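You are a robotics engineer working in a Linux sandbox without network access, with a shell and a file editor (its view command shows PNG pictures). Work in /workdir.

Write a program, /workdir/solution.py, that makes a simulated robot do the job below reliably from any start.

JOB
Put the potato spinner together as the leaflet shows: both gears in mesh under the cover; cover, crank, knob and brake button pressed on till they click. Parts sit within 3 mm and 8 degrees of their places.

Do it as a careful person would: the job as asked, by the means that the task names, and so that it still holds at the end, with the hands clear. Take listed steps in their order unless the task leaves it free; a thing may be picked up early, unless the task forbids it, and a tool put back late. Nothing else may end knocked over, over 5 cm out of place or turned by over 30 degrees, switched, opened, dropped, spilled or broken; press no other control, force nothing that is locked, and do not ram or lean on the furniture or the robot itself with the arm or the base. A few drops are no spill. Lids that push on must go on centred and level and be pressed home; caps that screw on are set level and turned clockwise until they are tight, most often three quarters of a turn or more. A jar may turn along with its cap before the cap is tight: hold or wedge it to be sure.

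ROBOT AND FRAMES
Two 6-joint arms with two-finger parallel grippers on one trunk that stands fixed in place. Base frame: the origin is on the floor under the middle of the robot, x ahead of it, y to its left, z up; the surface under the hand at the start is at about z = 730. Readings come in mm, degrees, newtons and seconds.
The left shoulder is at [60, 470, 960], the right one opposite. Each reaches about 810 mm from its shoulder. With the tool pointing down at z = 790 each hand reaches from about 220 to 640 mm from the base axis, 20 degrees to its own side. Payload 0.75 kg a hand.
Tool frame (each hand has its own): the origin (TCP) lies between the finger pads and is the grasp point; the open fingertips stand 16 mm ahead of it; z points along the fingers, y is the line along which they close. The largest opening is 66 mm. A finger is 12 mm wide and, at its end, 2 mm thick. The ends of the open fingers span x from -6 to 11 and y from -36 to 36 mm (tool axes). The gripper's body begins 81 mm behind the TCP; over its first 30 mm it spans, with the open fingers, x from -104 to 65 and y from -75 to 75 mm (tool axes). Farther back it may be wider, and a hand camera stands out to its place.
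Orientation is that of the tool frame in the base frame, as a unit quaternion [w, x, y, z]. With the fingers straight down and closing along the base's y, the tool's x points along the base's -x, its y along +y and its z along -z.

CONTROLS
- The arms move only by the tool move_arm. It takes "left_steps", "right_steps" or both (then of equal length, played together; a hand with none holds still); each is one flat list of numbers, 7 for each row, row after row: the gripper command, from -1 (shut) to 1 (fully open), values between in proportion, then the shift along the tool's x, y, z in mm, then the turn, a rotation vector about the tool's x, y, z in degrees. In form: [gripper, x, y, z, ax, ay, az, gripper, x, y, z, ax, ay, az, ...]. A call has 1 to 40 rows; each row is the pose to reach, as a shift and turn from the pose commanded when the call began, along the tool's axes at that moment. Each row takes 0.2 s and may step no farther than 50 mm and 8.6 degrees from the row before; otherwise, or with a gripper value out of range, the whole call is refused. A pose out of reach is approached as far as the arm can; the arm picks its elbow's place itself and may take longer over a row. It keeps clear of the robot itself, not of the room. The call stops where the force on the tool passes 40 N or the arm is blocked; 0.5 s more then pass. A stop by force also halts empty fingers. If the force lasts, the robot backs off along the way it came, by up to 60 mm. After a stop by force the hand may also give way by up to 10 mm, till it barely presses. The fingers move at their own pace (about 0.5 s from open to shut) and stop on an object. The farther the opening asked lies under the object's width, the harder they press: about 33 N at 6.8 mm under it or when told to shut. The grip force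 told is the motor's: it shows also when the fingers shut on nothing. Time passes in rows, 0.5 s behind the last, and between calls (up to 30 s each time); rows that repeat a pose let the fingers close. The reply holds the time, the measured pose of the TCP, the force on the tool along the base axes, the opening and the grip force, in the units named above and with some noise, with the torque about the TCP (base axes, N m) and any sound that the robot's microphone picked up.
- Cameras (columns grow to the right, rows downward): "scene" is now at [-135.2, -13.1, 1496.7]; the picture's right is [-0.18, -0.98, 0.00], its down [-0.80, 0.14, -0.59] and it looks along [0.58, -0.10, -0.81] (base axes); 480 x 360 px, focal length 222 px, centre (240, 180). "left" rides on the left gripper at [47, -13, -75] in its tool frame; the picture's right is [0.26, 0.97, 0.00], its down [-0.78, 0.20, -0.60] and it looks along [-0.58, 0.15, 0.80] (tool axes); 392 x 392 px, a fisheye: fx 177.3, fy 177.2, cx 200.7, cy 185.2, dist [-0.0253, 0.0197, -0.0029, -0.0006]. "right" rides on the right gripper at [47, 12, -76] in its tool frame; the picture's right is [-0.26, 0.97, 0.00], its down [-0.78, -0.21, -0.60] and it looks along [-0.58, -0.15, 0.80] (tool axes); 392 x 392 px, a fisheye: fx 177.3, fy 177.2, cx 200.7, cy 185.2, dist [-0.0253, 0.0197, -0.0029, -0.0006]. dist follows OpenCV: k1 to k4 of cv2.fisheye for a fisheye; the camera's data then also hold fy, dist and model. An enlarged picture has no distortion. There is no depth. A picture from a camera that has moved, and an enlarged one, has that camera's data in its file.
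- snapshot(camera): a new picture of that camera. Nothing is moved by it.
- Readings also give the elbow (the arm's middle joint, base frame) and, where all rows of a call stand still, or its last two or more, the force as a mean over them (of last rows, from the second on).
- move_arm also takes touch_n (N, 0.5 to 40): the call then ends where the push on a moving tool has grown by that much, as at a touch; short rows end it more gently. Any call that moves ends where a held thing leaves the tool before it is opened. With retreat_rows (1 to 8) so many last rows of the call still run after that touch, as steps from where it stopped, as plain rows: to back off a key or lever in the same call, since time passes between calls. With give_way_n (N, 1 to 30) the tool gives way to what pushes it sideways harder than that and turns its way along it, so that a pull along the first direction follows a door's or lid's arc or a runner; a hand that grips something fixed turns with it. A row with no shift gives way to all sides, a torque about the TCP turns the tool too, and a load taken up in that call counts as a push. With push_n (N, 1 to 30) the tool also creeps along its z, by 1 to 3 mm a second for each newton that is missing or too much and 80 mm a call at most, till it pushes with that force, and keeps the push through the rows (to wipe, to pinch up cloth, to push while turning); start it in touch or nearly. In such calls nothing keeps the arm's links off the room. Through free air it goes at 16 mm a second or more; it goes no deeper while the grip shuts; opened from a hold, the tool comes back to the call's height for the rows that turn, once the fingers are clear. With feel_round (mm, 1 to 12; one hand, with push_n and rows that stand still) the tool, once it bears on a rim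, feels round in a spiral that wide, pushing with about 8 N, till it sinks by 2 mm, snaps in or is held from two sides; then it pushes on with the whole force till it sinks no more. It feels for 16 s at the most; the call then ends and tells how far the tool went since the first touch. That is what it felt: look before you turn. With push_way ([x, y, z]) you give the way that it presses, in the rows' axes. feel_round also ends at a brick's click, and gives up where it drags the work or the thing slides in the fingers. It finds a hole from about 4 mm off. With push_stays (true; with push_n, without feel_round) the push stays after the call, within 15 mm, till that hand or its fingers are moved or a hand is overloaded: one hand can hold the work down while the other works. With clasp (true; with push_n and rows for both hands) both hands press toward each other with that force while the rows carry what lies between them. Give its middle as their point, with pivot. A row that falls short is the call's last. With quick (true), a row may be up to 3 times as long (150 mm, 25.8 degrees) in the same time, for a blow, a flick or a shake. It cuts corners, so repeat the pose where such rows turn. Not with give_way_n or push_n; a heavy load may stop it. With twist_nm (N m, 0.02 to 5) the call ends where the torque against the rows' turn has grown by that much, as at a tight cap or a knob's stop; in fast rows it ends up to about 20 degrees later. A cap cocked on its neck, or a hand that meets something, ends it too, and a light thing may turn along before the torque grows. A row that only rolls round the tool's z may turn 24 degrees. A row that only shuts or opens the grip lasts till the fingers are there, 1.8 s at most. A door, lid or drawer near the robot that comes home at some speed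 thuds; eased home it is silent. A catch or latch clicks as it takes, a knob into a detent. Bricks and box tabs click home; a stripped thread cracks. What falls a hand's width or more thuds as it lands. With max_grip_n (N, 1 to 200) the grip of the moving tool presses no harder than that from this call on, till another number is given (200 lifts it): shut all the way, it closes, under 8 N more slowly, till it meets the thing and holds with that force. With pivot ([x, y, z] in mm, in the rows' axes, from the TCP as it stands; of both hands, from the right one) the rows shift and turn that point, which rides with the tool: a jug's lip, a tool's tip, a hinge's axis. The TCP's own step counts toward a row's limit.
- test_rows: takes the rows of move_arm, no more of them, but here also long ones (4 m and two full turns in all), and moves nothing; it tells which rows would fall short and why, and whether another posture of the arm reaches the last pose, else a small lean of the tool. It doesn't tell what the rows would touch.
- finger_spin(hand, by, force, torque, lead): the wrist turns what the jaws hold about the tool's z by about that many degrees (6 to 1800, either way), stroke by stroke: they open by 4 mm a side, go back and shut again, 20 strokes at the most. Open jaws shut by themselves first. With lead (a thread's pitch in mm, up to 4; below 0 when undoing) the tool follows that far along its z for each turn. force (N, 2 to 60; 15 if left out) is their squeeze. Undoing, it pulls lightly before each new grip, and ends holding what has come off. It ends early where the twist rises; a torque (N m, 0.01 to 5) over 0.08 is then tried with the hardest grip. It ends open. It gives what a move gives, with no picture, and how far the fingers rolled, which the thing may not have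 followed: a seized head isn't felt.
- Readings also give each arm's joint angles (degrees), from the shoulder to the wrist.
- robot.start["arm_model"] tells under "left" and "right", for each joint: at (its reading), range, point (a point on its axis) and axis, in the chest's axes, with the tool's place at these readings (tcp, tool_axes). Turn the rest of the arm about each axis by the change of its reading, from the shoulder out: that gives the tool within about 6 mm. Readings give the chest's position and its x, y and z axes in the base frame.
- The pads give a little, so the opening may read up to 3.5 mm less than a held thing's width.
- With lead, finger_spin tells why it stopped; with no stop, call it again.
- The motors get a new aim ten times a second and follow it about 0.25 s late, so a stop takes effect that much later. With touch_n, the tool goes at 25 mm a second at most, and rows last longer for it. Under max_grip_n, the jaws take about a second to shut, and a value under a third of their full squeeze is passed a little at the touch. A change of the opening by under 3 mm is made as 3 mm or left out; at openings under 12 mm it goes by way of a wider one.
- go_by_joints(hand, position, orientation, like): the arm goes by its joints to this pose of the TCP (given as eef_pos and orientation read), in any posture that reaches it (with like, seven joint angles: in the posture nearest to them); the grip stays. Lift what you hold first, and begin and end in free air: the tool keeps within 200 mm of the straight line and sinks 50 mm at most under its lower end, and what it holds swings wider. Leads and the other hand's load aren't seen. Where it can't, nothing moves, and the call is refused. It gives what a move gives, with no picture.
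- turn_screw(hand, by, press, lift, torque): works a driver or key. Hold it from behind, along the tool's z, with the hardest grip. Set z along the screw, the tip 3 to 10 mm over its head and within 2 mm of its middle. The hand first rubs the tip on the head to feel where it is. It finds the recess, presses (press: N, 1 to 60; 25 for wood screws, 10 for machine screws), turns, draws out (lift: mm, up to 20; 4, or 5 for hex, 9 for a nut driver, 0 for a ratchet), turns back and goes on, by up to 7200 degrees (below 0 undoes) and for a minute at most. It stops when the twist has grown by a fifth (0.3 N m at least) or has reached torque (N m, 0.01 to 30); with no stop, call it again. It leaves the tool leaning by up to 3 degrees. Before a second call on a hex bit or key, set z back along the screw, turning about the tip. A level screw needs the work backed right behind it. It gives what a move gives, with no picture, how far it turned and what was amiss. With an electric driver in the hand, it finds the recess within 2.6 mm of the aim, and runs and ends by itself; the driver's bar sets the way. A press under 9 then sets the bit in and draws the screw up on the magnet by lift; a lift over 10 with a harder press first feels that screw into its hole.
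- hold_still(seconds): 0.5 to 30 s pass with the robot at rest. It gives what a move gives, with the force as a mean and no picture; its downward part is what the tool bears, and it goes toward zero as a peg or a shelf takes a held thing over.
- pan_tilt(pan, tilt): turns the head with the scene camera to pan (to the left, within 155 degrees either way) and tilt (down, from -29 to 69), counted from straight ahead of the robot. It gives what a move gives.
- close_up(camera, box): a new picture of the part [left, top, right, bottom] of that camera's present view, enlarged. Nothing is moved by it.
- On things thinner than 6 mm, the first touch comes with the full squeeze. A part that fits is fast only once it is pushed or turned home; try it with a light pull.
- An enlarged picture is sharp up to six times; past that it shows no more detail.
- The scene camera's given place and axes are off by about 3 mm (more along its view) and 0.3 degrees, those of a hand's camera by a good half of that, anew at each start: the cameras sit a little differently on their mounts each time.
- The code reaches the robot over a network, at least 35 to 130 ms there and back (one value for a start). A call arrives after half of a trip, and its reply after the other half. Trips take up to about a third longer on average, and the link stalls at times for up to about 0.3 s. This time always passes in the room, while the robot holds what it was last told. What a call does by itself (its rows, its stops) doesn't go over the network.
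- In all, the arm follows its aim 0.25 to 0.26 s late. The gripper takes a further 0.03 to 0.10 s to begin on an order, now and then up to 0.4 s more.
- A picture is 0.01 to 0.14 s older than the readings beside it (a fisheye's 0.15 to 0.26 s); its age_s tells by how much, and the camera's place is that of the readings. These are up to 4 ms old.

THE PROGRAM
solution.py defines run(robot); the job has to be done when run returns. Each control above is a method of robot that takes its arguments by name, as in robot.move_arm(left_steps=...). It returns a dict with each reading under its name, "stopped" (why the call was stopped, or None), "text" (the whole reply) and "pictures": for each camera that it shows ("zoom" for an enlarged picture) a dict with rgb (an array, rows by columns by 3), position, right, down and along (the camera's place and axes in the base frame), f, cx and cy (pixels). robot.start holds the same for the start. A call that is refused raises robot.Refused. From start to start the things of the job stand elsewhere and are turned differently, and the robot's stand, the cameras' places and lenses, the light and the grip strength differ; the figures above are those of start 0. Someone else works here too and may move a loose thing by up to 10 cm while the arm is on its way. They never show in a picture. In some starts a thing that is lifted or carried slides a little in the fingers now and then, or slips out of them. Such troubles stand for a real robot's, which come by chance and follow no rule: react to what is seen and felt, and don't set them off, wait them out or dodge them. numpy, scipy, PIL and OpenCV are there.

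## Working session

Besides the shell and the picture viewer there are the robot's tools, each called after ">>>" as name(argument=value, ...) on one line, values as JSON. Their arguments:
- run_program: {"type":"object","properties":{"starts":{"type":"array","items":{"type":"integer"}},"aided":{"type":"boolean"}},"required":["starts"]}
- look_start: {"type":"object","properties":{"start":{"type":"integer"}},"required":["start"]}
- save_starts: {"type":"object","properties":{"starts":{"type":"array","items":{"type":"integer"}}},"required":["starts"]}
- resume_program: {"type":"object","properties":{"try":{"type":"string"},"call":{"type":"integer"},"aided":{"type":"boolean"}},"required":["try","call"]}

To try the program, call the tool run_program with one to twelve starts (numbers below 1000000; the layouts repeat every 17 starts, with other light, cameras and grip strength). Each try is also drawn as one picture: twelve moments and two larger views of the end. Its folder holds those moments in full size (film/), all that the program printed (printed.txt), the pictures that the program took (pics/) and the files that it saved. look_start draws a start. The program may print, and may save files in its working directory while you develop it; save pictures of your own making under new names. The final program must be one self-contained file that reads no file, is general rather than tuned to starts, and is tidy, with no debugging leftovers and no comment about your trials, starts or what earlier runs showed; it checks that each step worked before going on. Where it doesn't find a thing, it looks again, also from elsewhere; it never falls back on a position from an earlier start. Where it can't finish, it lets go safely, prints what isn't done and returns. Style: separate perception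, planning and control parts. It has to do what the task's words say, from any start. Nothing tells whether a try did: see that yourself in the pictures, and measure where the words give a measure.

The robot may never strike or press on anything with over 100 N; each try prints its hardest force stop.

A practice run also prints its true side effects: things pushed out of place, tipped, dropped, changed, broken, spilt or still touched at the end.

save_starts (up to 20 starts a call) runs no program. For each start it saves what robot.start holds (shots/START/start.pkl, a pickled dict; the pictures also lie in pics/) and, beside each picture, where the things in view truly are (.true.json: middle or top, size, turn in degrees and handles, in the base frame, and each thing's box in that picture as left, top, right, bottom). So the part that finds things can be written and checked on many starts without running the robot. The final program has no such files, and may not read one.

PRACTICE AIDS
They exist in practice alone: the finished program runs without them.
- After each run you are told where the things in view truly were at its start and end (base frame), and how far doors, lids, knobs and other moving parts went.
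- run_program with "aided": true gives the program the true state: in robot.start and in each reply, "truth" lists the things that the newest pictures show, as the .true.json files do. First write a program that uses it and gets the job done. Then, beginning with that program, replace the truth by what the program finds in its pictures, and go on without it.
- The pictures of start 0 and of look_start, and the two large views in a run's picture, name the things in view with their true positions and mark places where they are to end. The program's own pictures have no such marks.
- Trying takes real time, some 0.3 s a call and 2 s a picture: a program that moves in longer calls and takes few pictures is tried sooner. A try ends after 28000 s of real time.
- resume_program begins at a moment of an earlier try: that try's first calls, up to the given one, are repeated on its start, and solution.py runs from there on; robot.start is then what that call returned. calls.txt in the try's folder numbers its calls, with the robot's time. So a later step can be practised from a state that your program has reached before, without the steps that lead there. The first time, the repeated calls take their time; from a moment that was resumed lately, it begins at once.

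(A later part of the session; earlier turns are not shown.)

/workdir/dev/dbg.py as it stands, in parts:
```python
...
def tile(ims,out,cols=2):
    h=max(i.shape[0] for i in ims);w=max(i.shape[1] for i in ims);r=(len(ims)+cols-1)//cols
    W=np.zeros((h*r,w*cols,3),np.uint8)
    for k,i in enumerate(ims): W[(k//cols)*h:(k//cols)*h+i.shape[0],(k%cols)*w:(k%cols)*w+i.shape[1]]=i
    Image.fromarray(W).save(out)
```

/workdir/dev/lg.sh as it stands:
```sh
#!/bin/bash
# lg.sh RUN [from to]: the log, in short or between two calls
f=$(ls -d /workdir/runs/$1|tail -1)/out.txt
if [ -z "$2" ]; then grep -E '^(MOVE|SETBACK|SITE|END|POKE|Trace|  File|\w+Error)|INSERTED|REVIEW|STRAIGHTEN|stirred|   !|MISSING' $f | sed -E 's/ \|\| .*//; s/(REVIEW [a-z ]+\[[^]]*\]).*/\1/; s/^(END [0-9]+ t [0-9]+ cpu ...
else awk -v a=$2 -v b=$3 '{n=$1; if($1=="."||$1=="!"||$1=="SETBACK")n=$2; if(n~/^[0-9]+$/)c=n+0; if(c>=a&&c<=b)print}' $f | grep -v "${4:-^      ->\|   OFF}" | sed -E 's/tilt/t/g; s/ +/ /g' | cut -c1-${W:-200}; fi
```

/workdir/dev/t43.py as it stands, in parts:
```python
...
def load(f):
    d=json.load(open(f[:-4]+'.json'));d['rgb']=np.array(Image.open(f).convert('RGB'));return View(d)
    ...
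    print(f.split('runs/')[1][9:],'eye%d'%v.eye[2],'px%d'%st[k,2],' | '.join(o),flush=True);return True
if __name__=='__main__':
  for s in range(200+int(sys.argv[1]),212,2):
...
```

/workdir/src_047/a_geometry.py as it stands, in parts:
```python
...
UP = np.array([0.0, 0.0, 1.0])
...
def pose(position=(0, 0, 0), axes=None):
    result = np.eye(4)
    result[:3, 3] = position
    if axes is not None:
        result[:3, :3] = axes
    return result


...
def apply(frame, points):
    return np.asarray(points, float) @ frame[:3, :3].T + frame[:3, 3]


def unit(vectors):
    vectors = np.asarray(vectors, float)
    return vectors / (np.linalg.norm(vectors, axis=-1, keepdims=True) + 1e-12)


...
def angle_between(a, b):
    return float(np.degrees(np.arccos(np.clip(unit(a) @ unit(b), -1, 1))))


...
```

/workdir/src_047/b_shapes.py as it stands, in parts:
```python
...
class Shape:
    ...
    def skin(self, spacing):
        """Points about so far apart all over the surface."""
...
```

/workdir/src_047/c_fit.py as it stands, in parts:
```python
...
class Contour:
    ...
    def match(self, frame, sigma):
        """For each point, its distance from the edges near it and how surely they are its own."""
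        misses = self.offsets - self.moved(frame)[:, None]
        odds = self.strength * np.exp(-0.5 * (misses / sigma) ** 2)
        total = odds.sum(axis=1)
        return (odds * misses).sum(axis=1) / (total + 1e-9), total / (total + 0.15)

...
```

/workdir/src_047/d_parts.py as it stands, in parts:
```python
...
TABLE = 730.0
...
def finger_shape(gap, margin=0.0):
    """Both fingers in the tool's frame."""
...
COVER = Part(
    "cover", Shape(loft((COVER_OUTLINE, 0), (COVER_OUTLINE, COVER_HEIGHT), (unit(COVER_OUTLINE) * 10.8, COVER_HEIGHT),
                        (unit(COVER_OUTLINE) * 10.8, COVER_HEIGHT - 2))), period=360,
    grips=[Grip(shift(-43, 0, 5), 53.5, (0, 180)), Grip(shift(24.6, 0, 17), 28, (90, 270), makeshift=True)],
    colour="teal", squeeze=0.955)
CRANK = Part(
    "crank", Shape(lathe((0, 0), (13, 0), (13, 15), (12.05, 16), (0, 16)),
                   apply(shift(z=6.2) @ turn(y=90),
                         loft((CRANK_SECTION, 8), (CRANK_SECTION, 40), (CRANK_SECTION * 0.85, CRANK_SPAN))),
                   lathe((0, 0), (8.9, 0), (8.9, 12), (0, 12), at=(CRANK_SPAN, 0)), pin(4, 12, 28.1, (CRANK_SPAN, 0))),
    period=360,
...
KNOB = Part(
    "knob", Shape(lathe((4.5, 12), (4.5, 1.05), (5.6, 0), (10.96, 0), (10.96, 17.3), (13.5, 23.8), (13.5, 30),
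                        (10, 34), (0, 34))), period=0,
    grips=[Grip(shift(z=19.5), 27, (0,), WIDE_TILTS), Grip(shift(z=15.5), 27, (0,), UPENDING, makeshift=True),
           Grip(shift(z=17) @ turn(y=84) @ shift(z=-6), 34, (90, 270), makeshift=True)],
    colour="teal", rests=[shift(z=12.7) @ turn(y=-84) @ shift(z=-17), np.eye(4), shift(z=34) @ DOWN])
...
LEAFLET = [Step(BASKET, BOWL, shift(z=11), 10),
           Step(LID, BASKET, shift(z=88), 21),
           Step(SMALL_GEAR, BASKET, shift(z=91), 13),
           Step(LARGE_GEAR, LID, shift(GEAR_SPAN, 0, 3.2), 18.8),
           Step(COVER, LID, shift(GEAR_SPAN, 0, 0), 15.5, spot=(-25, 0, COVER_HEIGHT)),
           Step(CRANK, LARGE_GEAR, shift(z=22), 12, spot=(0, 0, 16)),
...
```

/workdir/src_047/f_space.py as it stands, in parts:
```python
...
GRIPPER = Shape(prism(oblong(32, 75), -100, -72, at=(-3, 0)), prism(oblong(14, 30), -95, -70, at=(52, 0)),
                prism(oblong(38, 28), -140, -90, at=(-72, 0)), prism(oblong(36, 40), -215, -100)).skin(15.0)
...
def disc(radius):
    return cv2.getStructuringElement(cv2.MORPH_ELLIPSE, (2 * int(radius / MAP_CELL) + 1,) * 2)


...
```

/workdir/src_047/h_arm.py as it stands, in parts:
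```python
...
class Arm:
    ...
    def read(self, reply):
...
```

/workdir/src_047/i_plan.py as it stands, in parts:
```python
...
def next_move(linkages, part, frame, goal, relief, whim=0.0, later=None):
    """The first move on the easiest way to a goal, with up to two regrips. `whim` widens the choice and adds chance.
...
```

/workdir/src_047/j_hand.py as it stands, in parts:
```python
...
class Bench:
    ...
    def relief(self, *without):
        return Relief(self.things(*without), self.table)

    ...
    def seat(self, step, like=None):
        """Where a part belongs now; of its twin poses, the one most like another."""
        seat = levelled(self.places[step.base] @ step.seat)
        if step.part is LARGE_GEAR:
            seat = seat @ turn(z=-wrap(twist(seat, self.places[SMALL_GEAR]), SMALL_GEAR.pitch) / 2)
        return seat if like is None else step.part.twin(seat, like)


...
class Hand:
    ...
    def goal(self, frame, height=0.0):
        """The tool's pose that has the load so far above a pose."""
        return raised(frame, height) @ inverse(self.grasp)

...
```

View /workdir/pics/a.png

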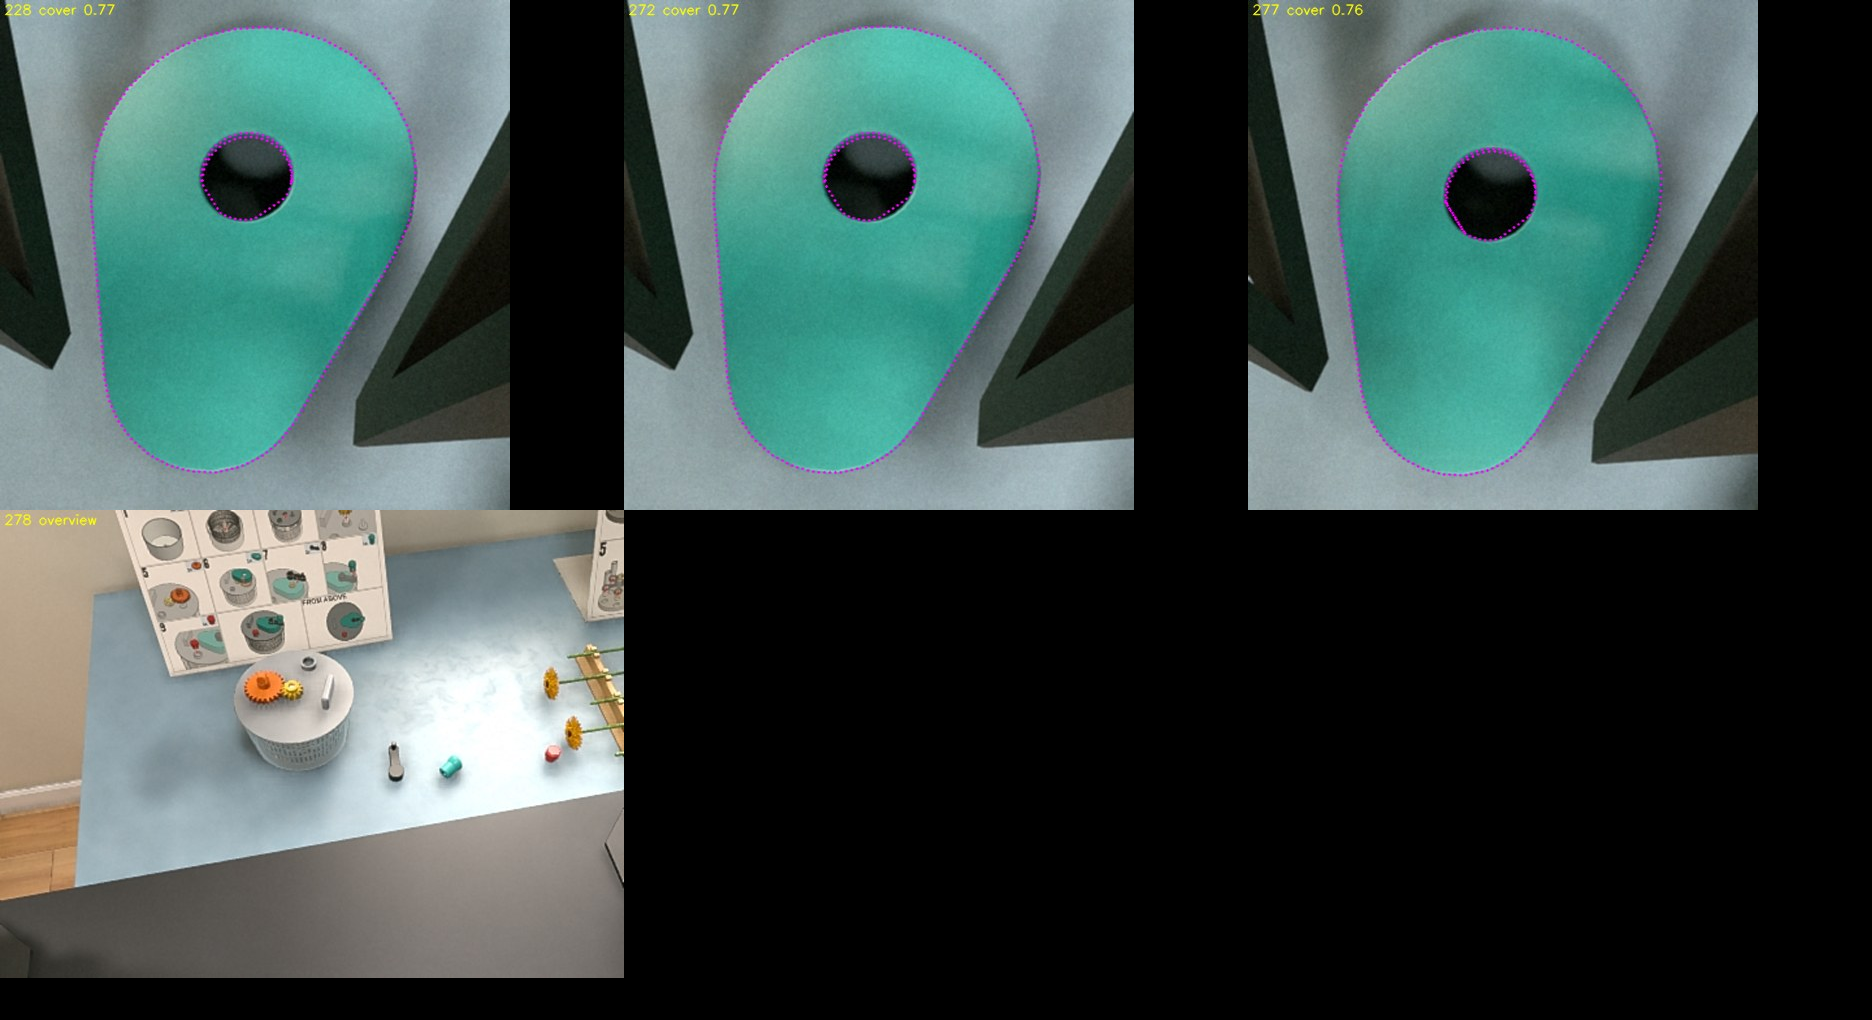

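```bash
cd /workdir; W=150 dev/lg.sh 047_start172 659 668 'recog\|OFF' | head; n=$(grep -n "checkpoint.* knob \[" runs/047_start157/out.txt | head -1| cut -d: -f1); tail -n +$n runs/047_start157/out.txt | grep -v "^      ->\|recognise\|key\|OFF\|sight" | sed -E 's/tilt/t/g; s/ +/ /g; s/(\|\|| bowl \[).*\| brake/|| brake/' | cut -c1-150 | head -90
```

```text
SETBACK 660 the fingers have no proper hold on the cover || bowl [447, 9] y36 t0 z730 | basket [447, 9] y-110 t1 z740 | lid [448, 8] y71 t0 z816 | sma
667 LOOK v278 t 916 cpu 94
== checkpoint 817 knob ['cover', 'crank', 'knob']
819 LOOK v147 t 1075 cpu 55
MOVE brake button right final w24 0.3 [ 274.1 -344.7 758.6] t [-8.7 -5. ] yaw -150.2 > [370.5 -27.6 856.5] t [-5.6 8.2] yaw 124.3
 down [ 0.3 -0.9 0.2 0.4 -0.2 -0.2] [-5. -2. 3.]
 gap 22.4
848 r held brake button v152 score 0.80 n 397 [ 268.5 -344.3 753.9] t [-0.3 -0.2] yaw 29.9 d [-1. 0.7 0.3 -0.2 0.2 0. ] gap 22.4
851 r held brake button v153 score 0.82 n 397 [366.5 -30.6 881.3] t [0.2 0.6] yaw -55.2 d [-1.1 1.1 0.4 0.2 -0.1 0. ] gap 22.4
861 r held brake button v155 score 0.82 n 388 [368.6 -28.4 847.9] t [0.3 0.6] yaw -55.8 d [ 0.4 0.3 -0.1 0. -0.1 0. ] gap 22.4
 . 861 [ 0.5 0.7 -20.4 0.6 -0.3 0.1] F [-8. -9. -0.] b -4
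 . 862 [ -2.8 -2.9 -20. -0.3 0.5 0.1] F [2. 2. 1.] b -3
 . 863 [ 0.2 -0.6 -13.9 -0.1 -0. -0.2] F [6. 6. 0.] b -4
 . 864 [ 0.5 -0.1 -13.8 0. -0.1 -0.2] F [-3. -2. 1.] b -3
 . 865 [ -0.4 -0.9 -13.7 -0.1 0.1 -0.2] F [0. 1. 3.] b -1
 . 866 [ -0.6 -0.5 -12.9 -0.1 0.1 -0.1] F [3. 3. 2.] b -2
 . 867 [ -0.7 -0.3 -10.5 -0.3 0.2 0. ] F [1. 2. 2.] b -2
 . 868 [ 0. 0.6 -6.8 -0.3 0.3 0.1] F [3. 4. 1.] b -3
 . 869 [-0. 0.6 -6.6 -0.3 0.3 0.1] F [-1. -1. 2.] b -2
 . 870 [-0.6 -0. -6. -0.5 0.4 0.2] F [1. 2. 2.] b -2
 . 871 [-0.7 -0.3 -3.8 -0.5 0.4 0.2] F [1. 1. 3.] b -1
 . 872 [-1.1 -0.5 -2.8 -0.6 0.4 0.2] F [3. 4. 9.] b 5
873 r held brake button v156 score 0.83 n 392 [369.7 -27.5 829.9] t [-0.2 -0.4] yaw -55.9 d [-0.5 -0.3 -0.4 -0.2 0.2 0. ] gap 22.4
 INSERTED brake button [ 0.6 0.2 2.4 0.4 -0.2 -0.2]
 REVIEW brake button [-0.6 0.8 1.7 0.7 0.3 -0. ]|| brake button [368, -30] y-41 t0 z829
887 LOOK v159 t 1154 cpu 58
POKE brake button right 0.12992225451724818
 . 900 [-0.2 -0.5 -9. -0.2 0.4 0.1] F [1. 2. 4.] b -0
 . 901 [ 0.2 0.1 -6.8 -0.1 0.4 0.1] F [1. 2. 3.] b -1
 . 902 [-0.5 0.2 -3.7 -0.2 0.3 0.1] F [1. 2. 3.] b -1
 . 903 [ 0.1 0.4 -1.6 -0.2 0.3 0.2] F [1. 2. 5.] b 1
 . 904 [-0.3 -0.3 -1.5 -0.2 0.3 0.2] F [-0. -0. 7.] b 3
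 . 905 [-0.9 -0.3 -1.4 -0.5 0.5 0.3] F [ 2. 3. 11.] b 7
 . 906 [-0.9 -0.2 -1.4 -0.5 0.5 0.4] F [ 1. 0. 13.] b 9
 . 907 [-0.9 -0.2 -1.4 -0.5 0.5 0.4] F [-0. 0. 15.] b 11
 . 908 [-1. -0.2 -1.3 -0.6 0.2 0.6] F [ 2. 3. 19.] b 15
 . 909 [-1.2 -0.4 -1.3 -0.7 0.3 0.7] F [ 2. 4. 22.] b 18
 . 910 [-1.2 -0.2 -1.3 -0.8 0.3 0.9] F [-0. -1. 23.] b 19
 . 911 [-1.1 -0.2 -1.4 -0.8 0.1 0.8] F [ 0. -0. 26.] b 22
POKE brake button right 0.1298555855496197
 . 931 [ 0.1 1.4 -7. -0. 0. 0.3] F [-2. -3. 2.] b -3
 . 932 [ 0. -0.5 -5.3 0.2 0. 0.3] F [ 1. -0. 2.] b -2
 . 933 [-0.6 -0.6 -3.6 -0. 0.2 0.3] F [1. 0. 2.] b -2
 . 934 [-0.1 -0.4 -2.3 -0. 0.2 0.1] F [1. 1. 5.] b 1
 . 935 [-0.3 -0.5 -2.3 -0.2 0.2 0.1] F [1. 1. 7.] b 3
 . 936 [-1.3 -0.7 -1.9 -0.4 0.4 0.3] F [ 3. 3. 12.] b 8
 . 937 [-1.3 -0.6 -1.9 -0.5 0.5 0.3] F [ 2. 3. 15.] b 11
 . 938 [-1.2 -0.6 -2. -0.5 0.3 0.3] F [ 1. -0. 16.] b 12
 . 939 [-1.2 -0.5 -2. -0.5 0.3 0.4] F [ 2. 1. 19.] b 15
 . 940 [-1.3 -0.5 -2. -0.7 0.1 0.4] F [ 2. -0. 21.] b 17
 . 941 [-1.2 -0.4 -2. -0.6 -0. 0.6] F [-2. -5. 22.] b 18
 . 942 [-1.3 -0.5 -2. -0.7 -0.2 0.6] F [ 0. -2. 25.] b 21
 . 943 [-1.3 -0.5 -2. -0.7 -0.2 0.7] F [-1. -4. 28.] b 24
 . 944 [-1.4 -0.5 -1.9 -0.7 -0.2 0.7] F [ 3. 1. 33.] b 29
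POKE brake button right 0.12989163863196326
 . 963 [-0.1 -0.2 -9.7 -0.2 -0.2 0. ] F [2. 2. 2.] b -2
 . 964 [-0.2 -0.1 -8.3 -0.2 -0. 0.1] F [2. 2. 3.] b -1
 . 965 [-0.5 -0. -5.9 -0.3 -0.1 0.1] F [-1. 2. 3.] b -1
 . 966 [-0.2 -0.3 -2.5 -0.3 -0.1 0.1] F [0. 2. 3.] b -1
 . 967 [-0.3 0.2 -2.1 -0.3 0.1 0.1] F [2. 4. 8.] b 4
 . 968 [-1.4 -0.4 -2.1 -0.5 0.2 0.1] F [-0. 0. 10.] b 6
 . 969 [-1.4 -0.4 -2.1 -0.6 0.3 0.2] F [ 2. 3. 14.] b 10
 . 970 [-1.3 -0.2 -2.1 -0.6 0.2 0.2] F [ 1. 1. 14.] b 10
 . 971 [-1.3 -0.2 -2.1 -0.8 0. 0.5] F [ 2. 3. 17.] b 13
 . 972 [-1.4 -0.1 -2. -0.7 0.1 0.5] F [ 4. 6. 21.] b 17
 . 973 [-1.4 -0.1 -2. -0.7 -0.1 0.6] F [ 1. 1. 22.] b 18
 . 974 [-1.4 -0.1 -2.1 -0.8 -0.1 0.6] F [ 1. 1. 25.] b 21
 . 975 [-1.5 -0. -2.1 -0.8 -0.1 0.8] F [ 3. 4. 29.] b 25
 . 976 [-1.5 -0. -1.9 -0.9 -0.1 0.9] F [ 3. 3. 32.] b 28
 . 977 [-1.3 0. -2.2 -0.9 -0.3 1. ] F [ 1. -0. 33.] b 29
 . 978 [-1.3 0. -2.2 -1.1 -0.5 1.1] F [ 0. -1. 36.] b 32
 . 979 [-1.3 0.2 -2.2 -1. -0.5 1.3] F [ 1. 0. 38.] b 34
SETBACK 985 the brake button does not click || brake button [369, -29] y-42 t0 z829
992 LOOK v166 t 1279 cpu 61
MOVE brake button right final w24 0.5 [370.7 -28.9 856. ] t [-0.7 0.4] yaw 95.5 > [370.4 -28.7 856. ] t [ 0. -0.] yaw 95.5
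 down [-0.3 0.3 0.4 0.2 -0. 0.1] [6. 7. 1.]
 gap 24.8
1021 r held brake button v171 score 0.76 n 482 [370.2 -26.2 850.7] t [ 0.1 -0.2] yaw -84.7 d [ 0.7 0.6 0.1 0. 0. -0. ] gap 24.8
1023 r held brake button v172 score 0.77 n 478 [369.7 -26.8 881.8] t [ 0.2 -0. ] yaw -84.3 d [-0.1 -0.2 0.2 0. 0.1 -0. ] gap 24.8
1034 r held brake button v174 score 0.76 n 477 [370.7 -27.7 847.8] t [-0.6 -0.4] yaw -84.9 d [-0.1 0.2 -0.8 0.1 -0.1 -0. ] gap 24.8
 . 1034 [ -5.1 -0.6 -16.2 -0.4 0.6 0.4] F [3. 1. 1.] b -3
 . 1035 [ 0. -0.5 -11.7 0.1 0.4 -0.1] F [-2. -2. 0.] b -4
 . 1036 [ -0.1 -0.8 -10.3 0.1 0.4 -0.1] F [2. 1. 0.] b -4
 . 1037 [ -0. -0.7 -10. 0.1 0.4 -0.1] F [2. 0. 0.] b -4
 . 1038 [ 0.1 -1.1 -6.8 -0. 0.3 -0.1] F [2. 1. 1.] b -3
 . 1039 [ 0.3 -0.6 -5.1 -0. 0.3 -0.1] F [4. 4. 5.] b 1
 . 1040 [-0.4 -0.2 -4.7 -0.1 0.4 -0.1] F [4. 6. 5.] b 1
 . 1041 [-0.5 -0.5 -4.2 -0.3 0.5 -0.1] F [4. 5. 7.] b 3
 . 1042 [-1.7 -0.2 -1.5 -0.5 0.8 0.1] F [2. 3. 3.] b -1
 . 1043 [-1.8 0.3 0.9 -0.4 0.9 0. ] F [-3. -4. 1.] b -3
 . 1044 [-2.1 0.5 2.6 -0.3 0.7 0. ] F [-0. -2. 3.] b -1
 . 1045 [-2.1 0.6 3.6 -0.2 0.5 0.1] F [-2. -6. 4.] b 0
```

```bash
cd /workdir; n=$(grep -n "checkpoint.* knob \[" runs/047_start157/out.txt | head -1| cut -d: -f1); tail -n +$n runs/047_start157/out.txt | grep -E "^MOVE|gap [0-9.]+$|   !|INSERTED|REVIEW|SETBACK|POKE|checkp" | grep -v held | sed -E 's/tilt/t/g; s/ +/ /g; s/(\|\|| bowl \[).*\| brake/|| brake/' | cut -c1-150; grep -h "   !" runs/047_start157/out.txt | head -12;  grep -h "heard" runs/047_start157/out.txt | sed 's/.*heard//' | sort | uniq -c; sed -n 870,878p runs/047_start157/calls.txt; cat dev/rec.py
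```

```text
== checkpoint 817 knob ['cover', 'crank', 'knob']
MOVE brake button right final w24 0.3 [ 274.1 -344.7 758.6] t [-8.7 -5. ] yaw -150.2 > [370.5 -27.6 856.5] t [-5.6 8.2] yaw 124.3
 gap 22.4
 INSERTED brake button [ 0.6 0.2 2.4 0.4 -0.2 -0.2]
 REVIEW brake button [-0.6 0.8 1.7 0.7 0.3 -0. ]|| brake button [368, -30] y-41 t0 z829
POKE brake button right 0.12992225451724818
POKE brake button right 0.1298555855496197
POKE brake button right 0.12989163863196326
SETBACK 985 the brake button does not click || brake button [369, -29] y-42 t0 z829
MOVE brake button right final w24 0.5 [370.7 -28.9 856. ] t [-0.7 0.4] yaw 95.5 > [370.4 -28.7 856. ] t [ 0. -0.] yaw 95.5
 gap 24.8
 INSERTED brake button [ 2.5 0.5 -2.3 0.1 0.1 -0.1]
 REVIEW brake button [-0. 0.4 0.4 0.5 1. -0. ]|| brake button [367, -30] y-41 t0 z829
POKE brake button right 0.12965098722405222
POKE brake button right 0.12973689449751993
POKE brake button right 0.12973500020747425
SETBACK 1156 the brake button does not click || brake button [368, -28] y-43 t0 z829
MOVE brake button right final w24 0.5 [368.4 -28.5 856. ] t [ 1.4 -1.1] yaw 96.2 > [369.1 -29. 856. ] t [ 0. -0.] yaw 96.2
 gap 24.8
 INSERTED brake button [ 0.9 0.1 -3.9 0.2 -0. 0.1]
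 REVIEW brake button [-0.1 0.4 0.5 0.1 1.7 0. ]|| brake button [365, -28] y-42 t0 z829
POKE brake button right 0.1294667512390719
POKE brake button right 0.12952052698744976
POKE brake button right 0.12952240782604238
SETBACK 1330 the brake button does not click || brake button [367, -26] y-44 t0 z829
MOVE brake button right final w24 0.3 [368.8 -27.3 856.6] t [-3.6 7.6] yaw 125.7 > [369.9 -27.5 856.5] t [-5.8 8.1] yaw 125.5
 gap 24.8
 ! 1368 r [370. -27. 877.] F [ 1. -0. -5.] heard: pop
 INSERTED brake button [ 2.4 4.1 11.5 0.2 0. -0.1]
 INSERTED brake button [ 0.5 1.8 2.6 -0.4 0.4 -0. ]
 REVIEW brake button [-0.6 1.6 2.7 0.7 0.4 -0. ]|| brake button [366, -23] y-44 t0 z830
POKE brake button right 0.12941691945464445
 ! 1456 r [371. -16. 871.] F [-1. -2. 11.] heard: snap
POKE cover right 0.5578240764563076
POKE crank right 0.5329508216088108
POKE knob right 0.14751824456452392
POKE brake button right 0.12925862643474983
== checkpoint 1586 brake button ['cover', 'crank', 'knob', 'brake button']
   ! 597 r [441. -34. 872.] F [ 3.  3. 23.] heard: snap
   ! 707 r [450. -58. 889.] F [-2. -2. 20.] heard: snap
   ! 810 r [462. -99. 918.] F [ 7. -3. 16.] heard: snap
   ! 1368 r [370. -27. 877.] F [ 1. -0. -5.] heard: pop
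   ! 1456 r [371. -16. 871.] F [-1. -2. 11.] heard: snap
      1 : pop
      4 : snap
870 1135.2 s move_arm
871 1136.3 s move_arm
872 1137.3 s move_arm
873 1137.4 s close_up
874 1138.5 s move_arm
875 1140.2 s move_arm
876 1141.0 s move_arm
877 1141.8 s move_arm
878 1142.7 s move_arm
import pickle,sys,builtins,numpy as np
sys.path[:0]=['/workdir/src','/workdir/dev']
np.set_printoptions(precision=2,suppress=True,linewidth=190)
class Rec:
    "counts calls and keeps the newest truth"
    def __init__(s,robot):
        s._r=robot;s.start=robot.start;s.Refused=robot.Refused;s.calls=0;s.truth={};s._note(robot.start)
    def _note(s,r):
        for t in r.get('truth') or []: s.truth[t['name']]=t
    def __getattr__(s,n):
        if n.startswith('_'): raise AttributeError(n)
        f=getattr(s._r,n)
        def g(**k):
            s.calls+=1;r=f(**k);s._note(r);return r
        return g
_out=None
def P(*a):
    global _out
    if _out is None:_out=open('out.txt','w')
    print(*a,file=_out,flush=True)
```

```bash
cd /workdir; cat > dev/t50.py <<'E'
import glob,re,collections,numpy as np
g=collections.defaultdict(list)
for d in sorted(glob.glob('/workdir/runs/0[34]*_start*')):
    try:L=open(d+'/out.txt').read().split('\n')
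    except: continue
    for i,l in enumerate(L):
        if l.startswith('POKE'):
            z=[]
            for k in L[i+1:]:
                if k.startswith(('POKE','==','MOVE','SETB')):break
                m=re.match(r' +\. \d+ \[(.*?)\]',k)
                if m:z.append(-float(m[1].split()[2]))
            if z:g[l.split()[1]].append((z[-1],d[-12:]))
for k,v in g.items():v.sort();print(k,len(v),v[0],v[len(v)//2][0],v[-6:])
E
python dev/t50.py; W=130 dev/lg.sh 047_start157 1021 1047 'recog\|OFF\|^      \.\|->' | grep lid; echo; dev/lg.sh 047_start156 | grep -v "INSERTED\|REVIEW\|POKE\|snap\|STRAI"; echo; dev/lg.sh 047_start165 | grep -v "INSERTED\|REVIEW\|POKE\|snap\|STRAI"
```

```text
cover 89 (-3.8, '045_start152') 1.8 [(3.7, '033_start106'), (3.7, '041_start138'), (3.8, '041_start141'), (4.0, '037_start119'), (4.2, '045_start155'), (4.3, '038_start127')]
crank 80 (-2.5, '/030_start11') 1.7 [(3.0, '033_start107'), (3.0, '047_start157'), (3.1, '/032_start19'), (3.1, '041_start138'), (3.8, '041_start141'), (4.2, '/035_start38')]
knob 84 (-1.5, '033_start102') 1.4 [(3.3, '/032_start19'), (3.5, '033_start104'), (3.6, '033_start108'), (3.6, '047_start159'), (4.1, '038_start131'), (4.6, 's/030_start9')]
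brake 45 (-2.2, '038_start126') 1.9 [(3.2, 's/030_start0'), (3.3, '037_start114'), (3.4, '033_start111'), (3.4, '047_start162'), (3.4, 's/030_start9'), (3.9, '/031_start26')]
1033 r sight lid v173 score 0.49 n 272 share 0.48 [428.2 -18.8 830.3] t [ 1.4 -1.2] yaw -70.3 d [-4.1 -2.1 2.1 1. 1.4 -1.2]

 MISSING cover cover [231, 267] y86 t0 z730
 MISSING cover cover [231, 267] y86 t0 z730
SETBACK 85 the cover is nowhere to be seen
 MISSING cover cover [231, 267] y86 t0 z730
SITE [350. 40.] 70.0
MOVE large gear left final w20 2.6 [276.1 94.7 757.4] t [-0. -0.2] yaw -178.3 > [400.4 253.6 757.5] t [ 0. -0.] yaw 105.0
MOVE crank right final w26 4.9 [ 328.1 -103.4 750.1] t [ 0.2 -0.1] yaw 108.3 > [ 332.4 -165. 749. ] t [ 0. -0.] yaw 180.0
 MISSING knob knob [225, -242] y-61 t84 z725
MOVE bowl left final w3 0.2 [385.7 58.1 821. ] t [4.8 2.7] yaw 121.0 > [264.7 69.5 817.9] t [ 5.6 -2. ] yaw 70.0
 MISSING knob knob [225, -242] y-61 t84 z725
MOVE basket left final w23 0.0 [488.8 387.9 802. ] t [-0.3 0.4] yaw -147.0 > [353.1 43.3 813. ] t [0. 0.] yaw -110.0
 MISSING knob knob [225, -242] y-61 t84 z725
MOVE lid right final w11 0.3 [481.5 -94.1 763.1] t [0. 0.] yaw 173.8 > [335.9 -5.9 849. ] t [-0. 0.] yaw -19.5
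 MISSING knob knob [225, -242] y-61 t84 z725
MOVE small gear right final w33 4.3 [ 261. -107.2 752.3] t [-14.8 24.5] yaw -59.2 > [360.8 38.1 850.6] t [16.2 23.6] yaw -124.5
 MISSING knob knob [225, -242] y-61 t84 z725
MOVE large gear left final w20 0.0 [401.2 253. 757.5] t [ 0. -0.] yaw 104.8 > [379.6 86.8 859.7] t [0. 0.] yaw -109.1
 MISSING knob knob [225, -242] y-61 t84 z725
MOVE cover left stop w28 6.8 [241. 303.5 763.5] t [-9.9 0.7] yaw 176.1 > [412. 248. 763.5] t [-5. -8.6] yaw -120.0
MOVE cover left final w53 0.0 [470.8 210.9 751. ] t [ 0. -0.] yaw 150.5 > [356.4 47.7 850. ] t [-0. -0.] yaw 71.7
 MISSING knob knob [225, -242] y-61 t84 z725
 MISSING knob knob [225, -242] y-61 t84 z725
MOVE crank right final w26 2.3 [ 333.6 -167.6 750.6] t [-27.7 7.3] yaw -14.8 > [368.7 87. 874.8] t [15.7 24. ] yaw -123.1
 MISSING knob knob [225, -242] y-61 t84 z725
 MISSING knob knob [225, -242] y-61 t84 z725
MOVE knob right stop w27 8.0 [ 226.7 -246.1 754.7] t [-15.8 -0.3] yaw 1.2 > [ 403.8 -186.6 754.7] t [ 7.9 -13.7] yaw 120.0
MOVE knob right final w27 4.5 [ 408. -195.6 752.7] t [-19.9 34.4] yaw -59.9 > [389.2 41. 900.6] t [-3.5 36.7] yaw 95.4
SETBACK 919 the knob sits askew in the fingers
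MOVE knob right final w27 4.8 [ 406.8 -196.1 752.4] t [-15.9 27.8] yaw 119.8 > [393.4 122.7 901.6] t [ 3.1 43.8] yaw -94.0
MOVE brake button left final w24 0.3 [308. 245.2 757.1] t [-9. -3.7] yaw 23.0 > [412.8 17.7 857.1] t [ 8.3 -5.6] yaw 146.0
END 1154 t 1416 cpu 105

SETBACK 42 the knob is not where it was
SITE [380. -30.] 160.0
MOVE knob NONE
SETBACK 68 there is no way to get hold of the knob
SITE [380. -30.] 160.0
MOVE knob NONE
SETBACK 69 there is no way to get hold of the knob
SITE [380. -30.] 160.0
MOVE knob NONE
SETBACK 70 there is no way to get hold of the knob
SITE [380. -30.] 160.0
SETBACK 71 the knob cannot be moved aside
SITE [340. -80.] 150.0
MOVE crank right final w26 3.1 [ 301. -217.7 750.1] t [-0.1 -0.1] yaw -128.5 > [ 425.1 -298.3 749. ] t [-0. -0.] yaw 75.0
MOVE bowl left final w3 0.7 [404.2 52.8 819.8] t [ 5.8 -1.1] yaw 82.8 > [338.5 10.3 817.9] t [-0. -6.] yaw 0.0
MOVE basket left final w23 1.1 [542.3 295.3 803.6] t [ -7.6 -18.1] yaw 67.2 > [340.5 -80.4 814.6] t [ 9.8 -17. ] yaw 120.0
MOVE lid right final w11 0.0 [ 492.4 -224.4 763.2] t [0.2 0. ] yaw 79.5 > [ 389.4 -110.4 849. ] t [0. 0.] yaw -119.7
MOVE small gear left final w33 2.6 [253.8 92.3 752.6] t [-25.3 -13.7] yaw 27.8 > [342. -80.4 850.6] t [ -6.7 -27.8] yaw 76.4
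MOVE large gear left final w20 0.9 [274. 228. 759.8] t [-9.3 -0.1] yaw -1.2 > [301.7 -64.3 860.8] t [ 7.4 -6.7] yaw 137.9
MOVE cover left stop w53 6.5 [308.7 360.7 751.7] t [-8.4 -5.4] yaw -151.4 > [400.1 157. 751.5] t [9.6 2.6] yaw 15.0
MOVE cover left final w53 1.8 [412.1 157.2 751.6] t [-18.9 -5.2] yaw -164.6 > [336.5 -82. 850.6] t [17.3 -9.2] yaw -28.1
MOVE crank right final w26 0.0 [ 423.2 -294.8 749. ] t [0. 0.] yaw -136.1 > [302.9 -65.6 873.2] t [ 0. -0.] yaw 137.5
MOVE knob left final w27 5.0 [392.2 62.9 754.6] t [-27.6 -15.2] yaw 28.7 > [253.4 -42.5 899.1] t [43.9 0.9] yaw 1.2
MOVE brake button left final w24 1.0 [310. 115.3 757.4] t [-19.4 -1. ] yaw 0.8 > [381.5 -33.9 857.6] t [ 5.9 -18.7] yaw 107.5
END 917 t 1146 cpu 82
```

```bash
cd /workdir; grep "recognise cover" runs/047_start156/out.txt | cut -c1-120 | head -14; grep LOOK runs/047_start156/out.txt | awk '{printf "%s:%s ",$1,$3}'; cd dev; cat > t51.py <<'E'
from dbg import *
import re
L=[l.split() for l in open('/workdir/runs/047_start156/out.txt') if 'LOOK' in l]
ims=[]
for l in L:
    im=np.array(Image.open('/workdir/runs/047_start156/v%03d.jpg'%int(l[2][1:])))[150:400,400:].copy();cv2.putText(im,l[0],(4,14),0,.5,(255,0,255),1,cv2.LINE_AA);ims.append(im)
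tile(ims,'/workdir/pics/a.png',7)
E
python t51.py
```

```text
10 scene recognise cover v8 score 0.68 n 136 share 0.57 [239.1 278.  728.1] tilt [0.2 0.1] yaw 85.7
11 scene recognise cover v9 score 0.10 n 234 share 1.00 [ 330.1 -266.   729.5] tilt [ 0.1 -0.1] yaw -33.9
12 scene recognise cover v10 score 0.28 n 77 share 0.33 [210.7 210.2 728.9] tilt [0.1 0.1] yaw -131.6
13 scene recognise cover v11 score 0.17 n 129 share 0.58 [228.2 304.6 729.8] tilt [ 0.  -0.2] yaw -122.0
62 scene recognise cover v42 score 0.68 n 135 share 0.57 [238.8 277.8 728.5] tilt [0.1 0.1] yaw 86.0
63 scene recognise cover v43 score 0.28 n 74 share 0.31 [210.4 216.8 728.8] tilt [0.2 0.1] yaw -135.9
64 scene recognise cover v44 score 0.17 n 131 share 0.54 [228.6 304.4 729.6] tilt [ 0.1 -0.1] yaw -104.0
67 left recognise cover v45 score 0.51 n 250 share 1.00 [236.  279.6 731.6] tilt [0. 0.] yaw 123.3
68 left recognise cover v46 score 0.12 n 301 share 1.00 [222.2 224.1 729.5] tilt [ 0.1 -0. ] yaw -123.9
71 left recognise cover v47 score 0.61 n 40 share 1.00 [234.9 277.7 730.1] tilt [ 0.7 -0.4] yaw 88.1
92 scene recognise cover v49 score 0.68 n 135 share 0.57 [238.7 277.7 728.7] tilt [0.1 0.1] yaw 85.9
93 scene recognise cover v50 score 0.27 n 76 share 0.32 [209.9 215.4 730.3] tilt [-0.  -0.1] yaw -134.7
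94 scene recognise cover v51 score 0.18 n 86 share 0.35 [208.6 305.1 729.6] tilt [-0.1  0.1] yaw 155.4
97 left recognise cover v52 score 0.77 n 290 share 1.00 [235.9 279.2 731.4] tilt [ 0.1 -0.5] yaw 86.1
3:v1 61:v41 91:v48 202:v61 260:v78 328:v93 408:v111 487:v132 554:v149 667:v173 701:v178 771:v194 811:v201 941:v245 1017:v259 1047:v263 1115:v275 1148:v278 
```

View /workdir/pics/a.png

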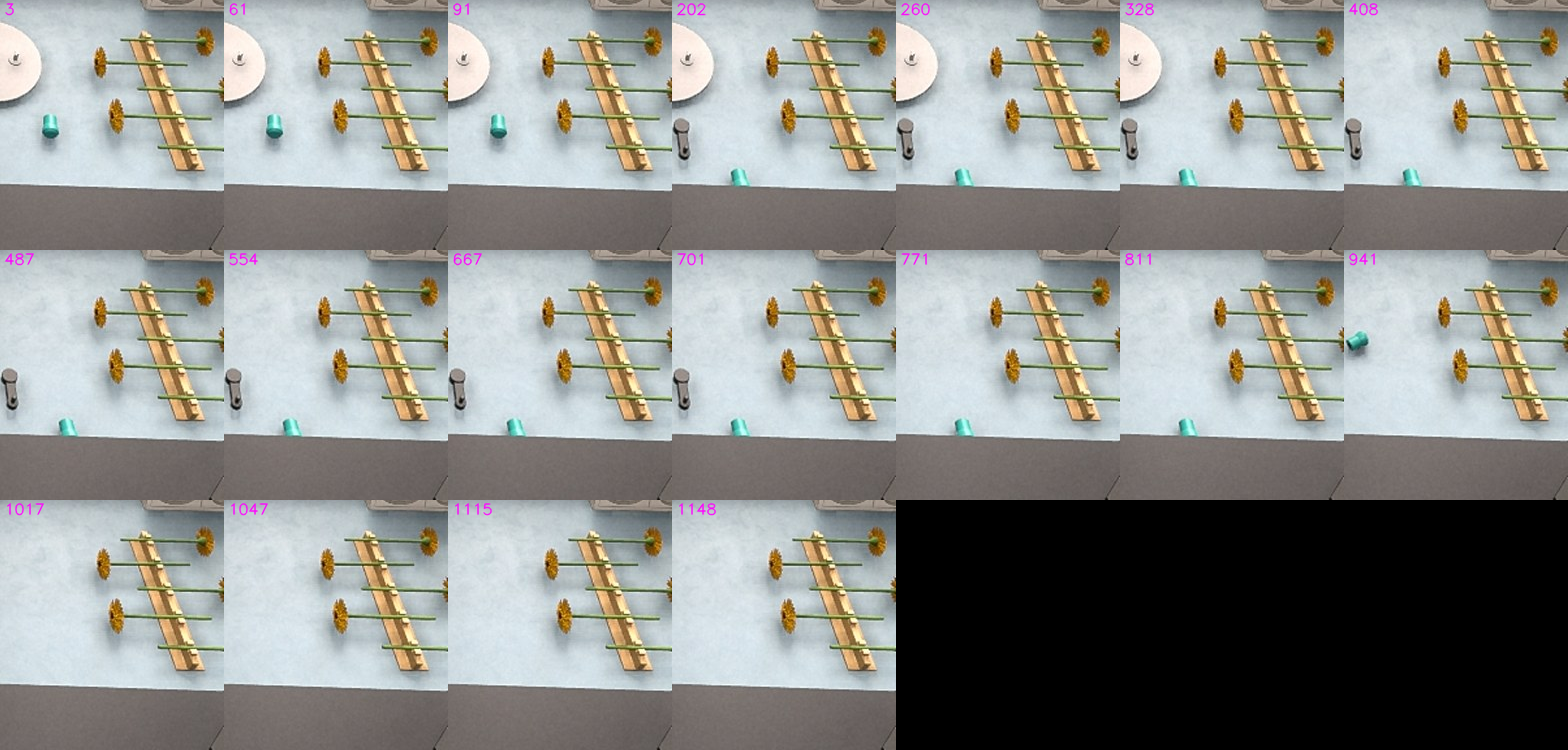

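```bash
cd /workdir/dev; cat t42.py | head -20; cat > t52.py <<'E'
from world import *
from i_plan import *
import glob,re
FL={1:(335,-362),2:(335,-512),3:(335,-412),4:(335,-562),5:(485,-412),6:(385,-412),8:(385,-412),9:(385,-462),10:(435,-412),11:(385,-462),12:(385,-462),15:(385,-462)}
def heads(s):
    x,y=FL[s%17];return np.array([[x+dx+r*np.cos(a),y+70,765+r*np.sin(a)] for dx in (0,110) for r in (15,30) for a in np.arange(0,6.28,.4)])
def tool(v):
    x,y,z,a,b,yaw=v;a,b=np.radians([a,b]);Z=np.array([a,b,-np.sqrt(max(1e-6,1-a*a-b*b))]);h=np.array([np.cos(np.radians(yaw)),np.sin(np.radians(yaw)),0]);X=unit(h-UP*(h@Z)/Z[2])
    return pose([x,y,z],np.c_[X,np.cross(Z,X),Z])
def dist(T,s):
    p=apply(T,np.r_[GRIPPER,finger_shape(50).skin(8.)]);return np.linalg.norm(p[:,None]-heads(s),axis=2).min()
if __name__=='__main__':
  out=[]
  for d in sorted(glob.glob('/workdir/runs/0[34]*_start*/out.txt')):
    s=int(d.split('start')[1].split('/')[0])
    if s%17 not in FL:continue
    for l in open(d):
        if l.startswith('MOVE') and '>' in l:
            for h in l[l.index('['):].split('>'):
                out.append((round(dist(tool([float(x) for x in re.findall(r'-?\d+\.?\d*',h)]),s)),d[14:-8],l[5:l.index('[')]))
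  out.sort();print(len(out));[print(o) for o in out[:16]]
E
python t52.py
```

```text
from world import *
from k_job import *
import hooks,pickle,d_parts
class U(pickle.Unpickler):
    def persistent_load(s,k): return None if k=='robot' else {p.name:p for p in d_parts.PARTS}[k]
    def find_class(s,m,n):
        import k_job
        if m=='whole':return getattr(k_job,n)
        return super().find_class(m,n)
job=U(open('/workdir/runs/041_start139/ck1211.pkl','rb')).load()
b=job.bench;L=job.linkages

import time
for part in (BUTTON,KNOB):
  goal=b.seat(LEAFLET[-1]) if part is BUTTON else b.seat(LEAFLET[-2])
  for xy in ((347,286),(300,-250),(480,200)):
    for whim in (0.8,1.6,2.4):
        fr=shift(*xy,TABLE)@part.rests[2]
        rel=b.relief(part);s='';t=time.time()
        for k in range(6):
1868
(0, '047_start156', 'knob right final w27 4.8 ')
(1, '030_start3', 'crank right final w26 2.7 ')
(2, '030_start12', 'knob right final w27 4.8 ')
(2, '030_start3', 'crank right final w26 3.2 ')
(2, '031_start38', 'crank right final w26 5.1 ')
(2, '033_start105', 'crank right final w26 3.5 ')
(2, '045_start154', 'small gear right stop w33 15.7 ')
(3, '030_start3', 'crank right final w26 3.0 ')
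(3, '030_start3', 'crank right final w26 3.8 ')
(5, '030_start3', 'crank right final w26 3.4 ')
(5, '030_start3', 'crank right final w26 3.9 ')
(5, '031_start23', 'crank right final w26 0.3 ')
(5, '031_start38', 'knob right final w27 0.5 ')
(5, '033_start111', 'small gear right final w33 3.0 ')
(5, '037_start125', 'crank right final w26 3.7 ')
(5, '041_start137', 'knob right final w34 11.0 ')
```

```bash
cd /workdir/dev; cat > t53.py <<'E'
from t52 import *
from k_job import *
import hooks,pickle,d_parts,sys
class U(pickle.Unpickler):
    def persistent_load(s,k): return None if k=='robot' else {p.name:p for p in d_parts.PARTS}[k]
    def find_class(s,m,n):
        import k_job
        if m=='whole':return getattr(k_job,n)
        return super().find_class(m,n)
ds=sorted(glob.glob('/workdir/runs/047_start*')+glob.glob('/workdir/runs/037_start*'))[int(sys.argv[1])::2]
for d in ds:
    s=int(d.split('start')[1])
    if s%17 not in FL:continue
    o=''
    for f in sorted(glob.glob(d+'/ck*.pkl'),key=lambda f:int(f.split('/ck')[1][:-4])):
        job=U(open(f,'rb')).load();b=job.bench
        if len(b.built)==9 or b.built[-1] in(COVER,CRANK,KNOB) and b.built[-1] not in job.clicked:continue
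        step=LEAFLET[len(b.built)-1];part=step.part
        if part not in b.places or b.places[part][1,3]>-100:continue
        old=b.table.unknown.copy();r=[]
        for k in range(2):
            if k:b.table.unknown=cv2.dilate(np.maximum(old,TABLE+np.minimum((old-TABLE)*2,70)),disc(12))
            m=next_move(job.linkages,part,b.places[part],b.seat(step),b.relief(part))
            r.append((hooks.cost,min(dist(m.source@m.hold,s),dist(m.goal@m.hold,s)),angle_between((m.source@m.hold)[:3,2],-UP),m.final) if m else (99,0,0,0))
        if abs(r[0][0]-r[1][0])>0.05 or r[0][1]<20:print(d[14:],part.name,*['| c%.1f d%.0f t%.0f %d'%x for x in r],flush=True)
E
time bash two.sh t53.py
```

```text
037_start120 knob | c5.2 d67 t34 1 | c5.8 d68 t24 1
037_start122 lid | c0.3 d184 t0 1 | c0.5 d184 t0 1
037_start122 small gear | c4.4 d135 t30 1 | c5.5 d135 t30 1
037_start122 knob | c6.4 d57 t24 1 | c7.5 d42 t6 0
047_start156 small gear | c4.3 d133 t30 1 | c5.2 d133 t30 1
047_start161 knob | c4.7 d9 t34 1 | c6.6 d36 t14 1
047_start163 knob | c4.8 d9 t34 1 | c6.5 d23 t14 1
047_start171 lid | c2.0 d46 t0 1 | c2.1 d42 t10 1
047_start171 crank | c6.9 d46 t0 0 | c7.4 d37 t10 0
047_start171 knob | c5.1 d68 t34 1 | c6.1 d69 t24 1
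037_start121 crank | c3.1 d250 t30 1 | c4.1 d250 t30 1
037_start121 brake button | c2.5 d13 t30 1 | c2.5 d34 t30 1
037_start123 lid | c4.6 d138 t20 1 | c8.2 d151 t20 1
037_start125 crank | c0.9 d7 t10 1 | c3.8 d7 t10 1
037_start125 knob | c11.1 d38 t16 0 | c12.1 d38 t16 0
047_start157 lid | c3.4 d137 t20 1 | c8.1 d150 t20 1
047_start159 brake button | c0.3 d41 t10 1 | c2.2 d41 t10 1
047_start164 brake button | c1.5 d19 t20 1 | c4.2 d14 t20 1
047_start172 lid | c1.0 d222 t0 1 | c1.1 d222 t0 1
real	1m3.082s
user	1m45.528s
sys	0m2.195s
```

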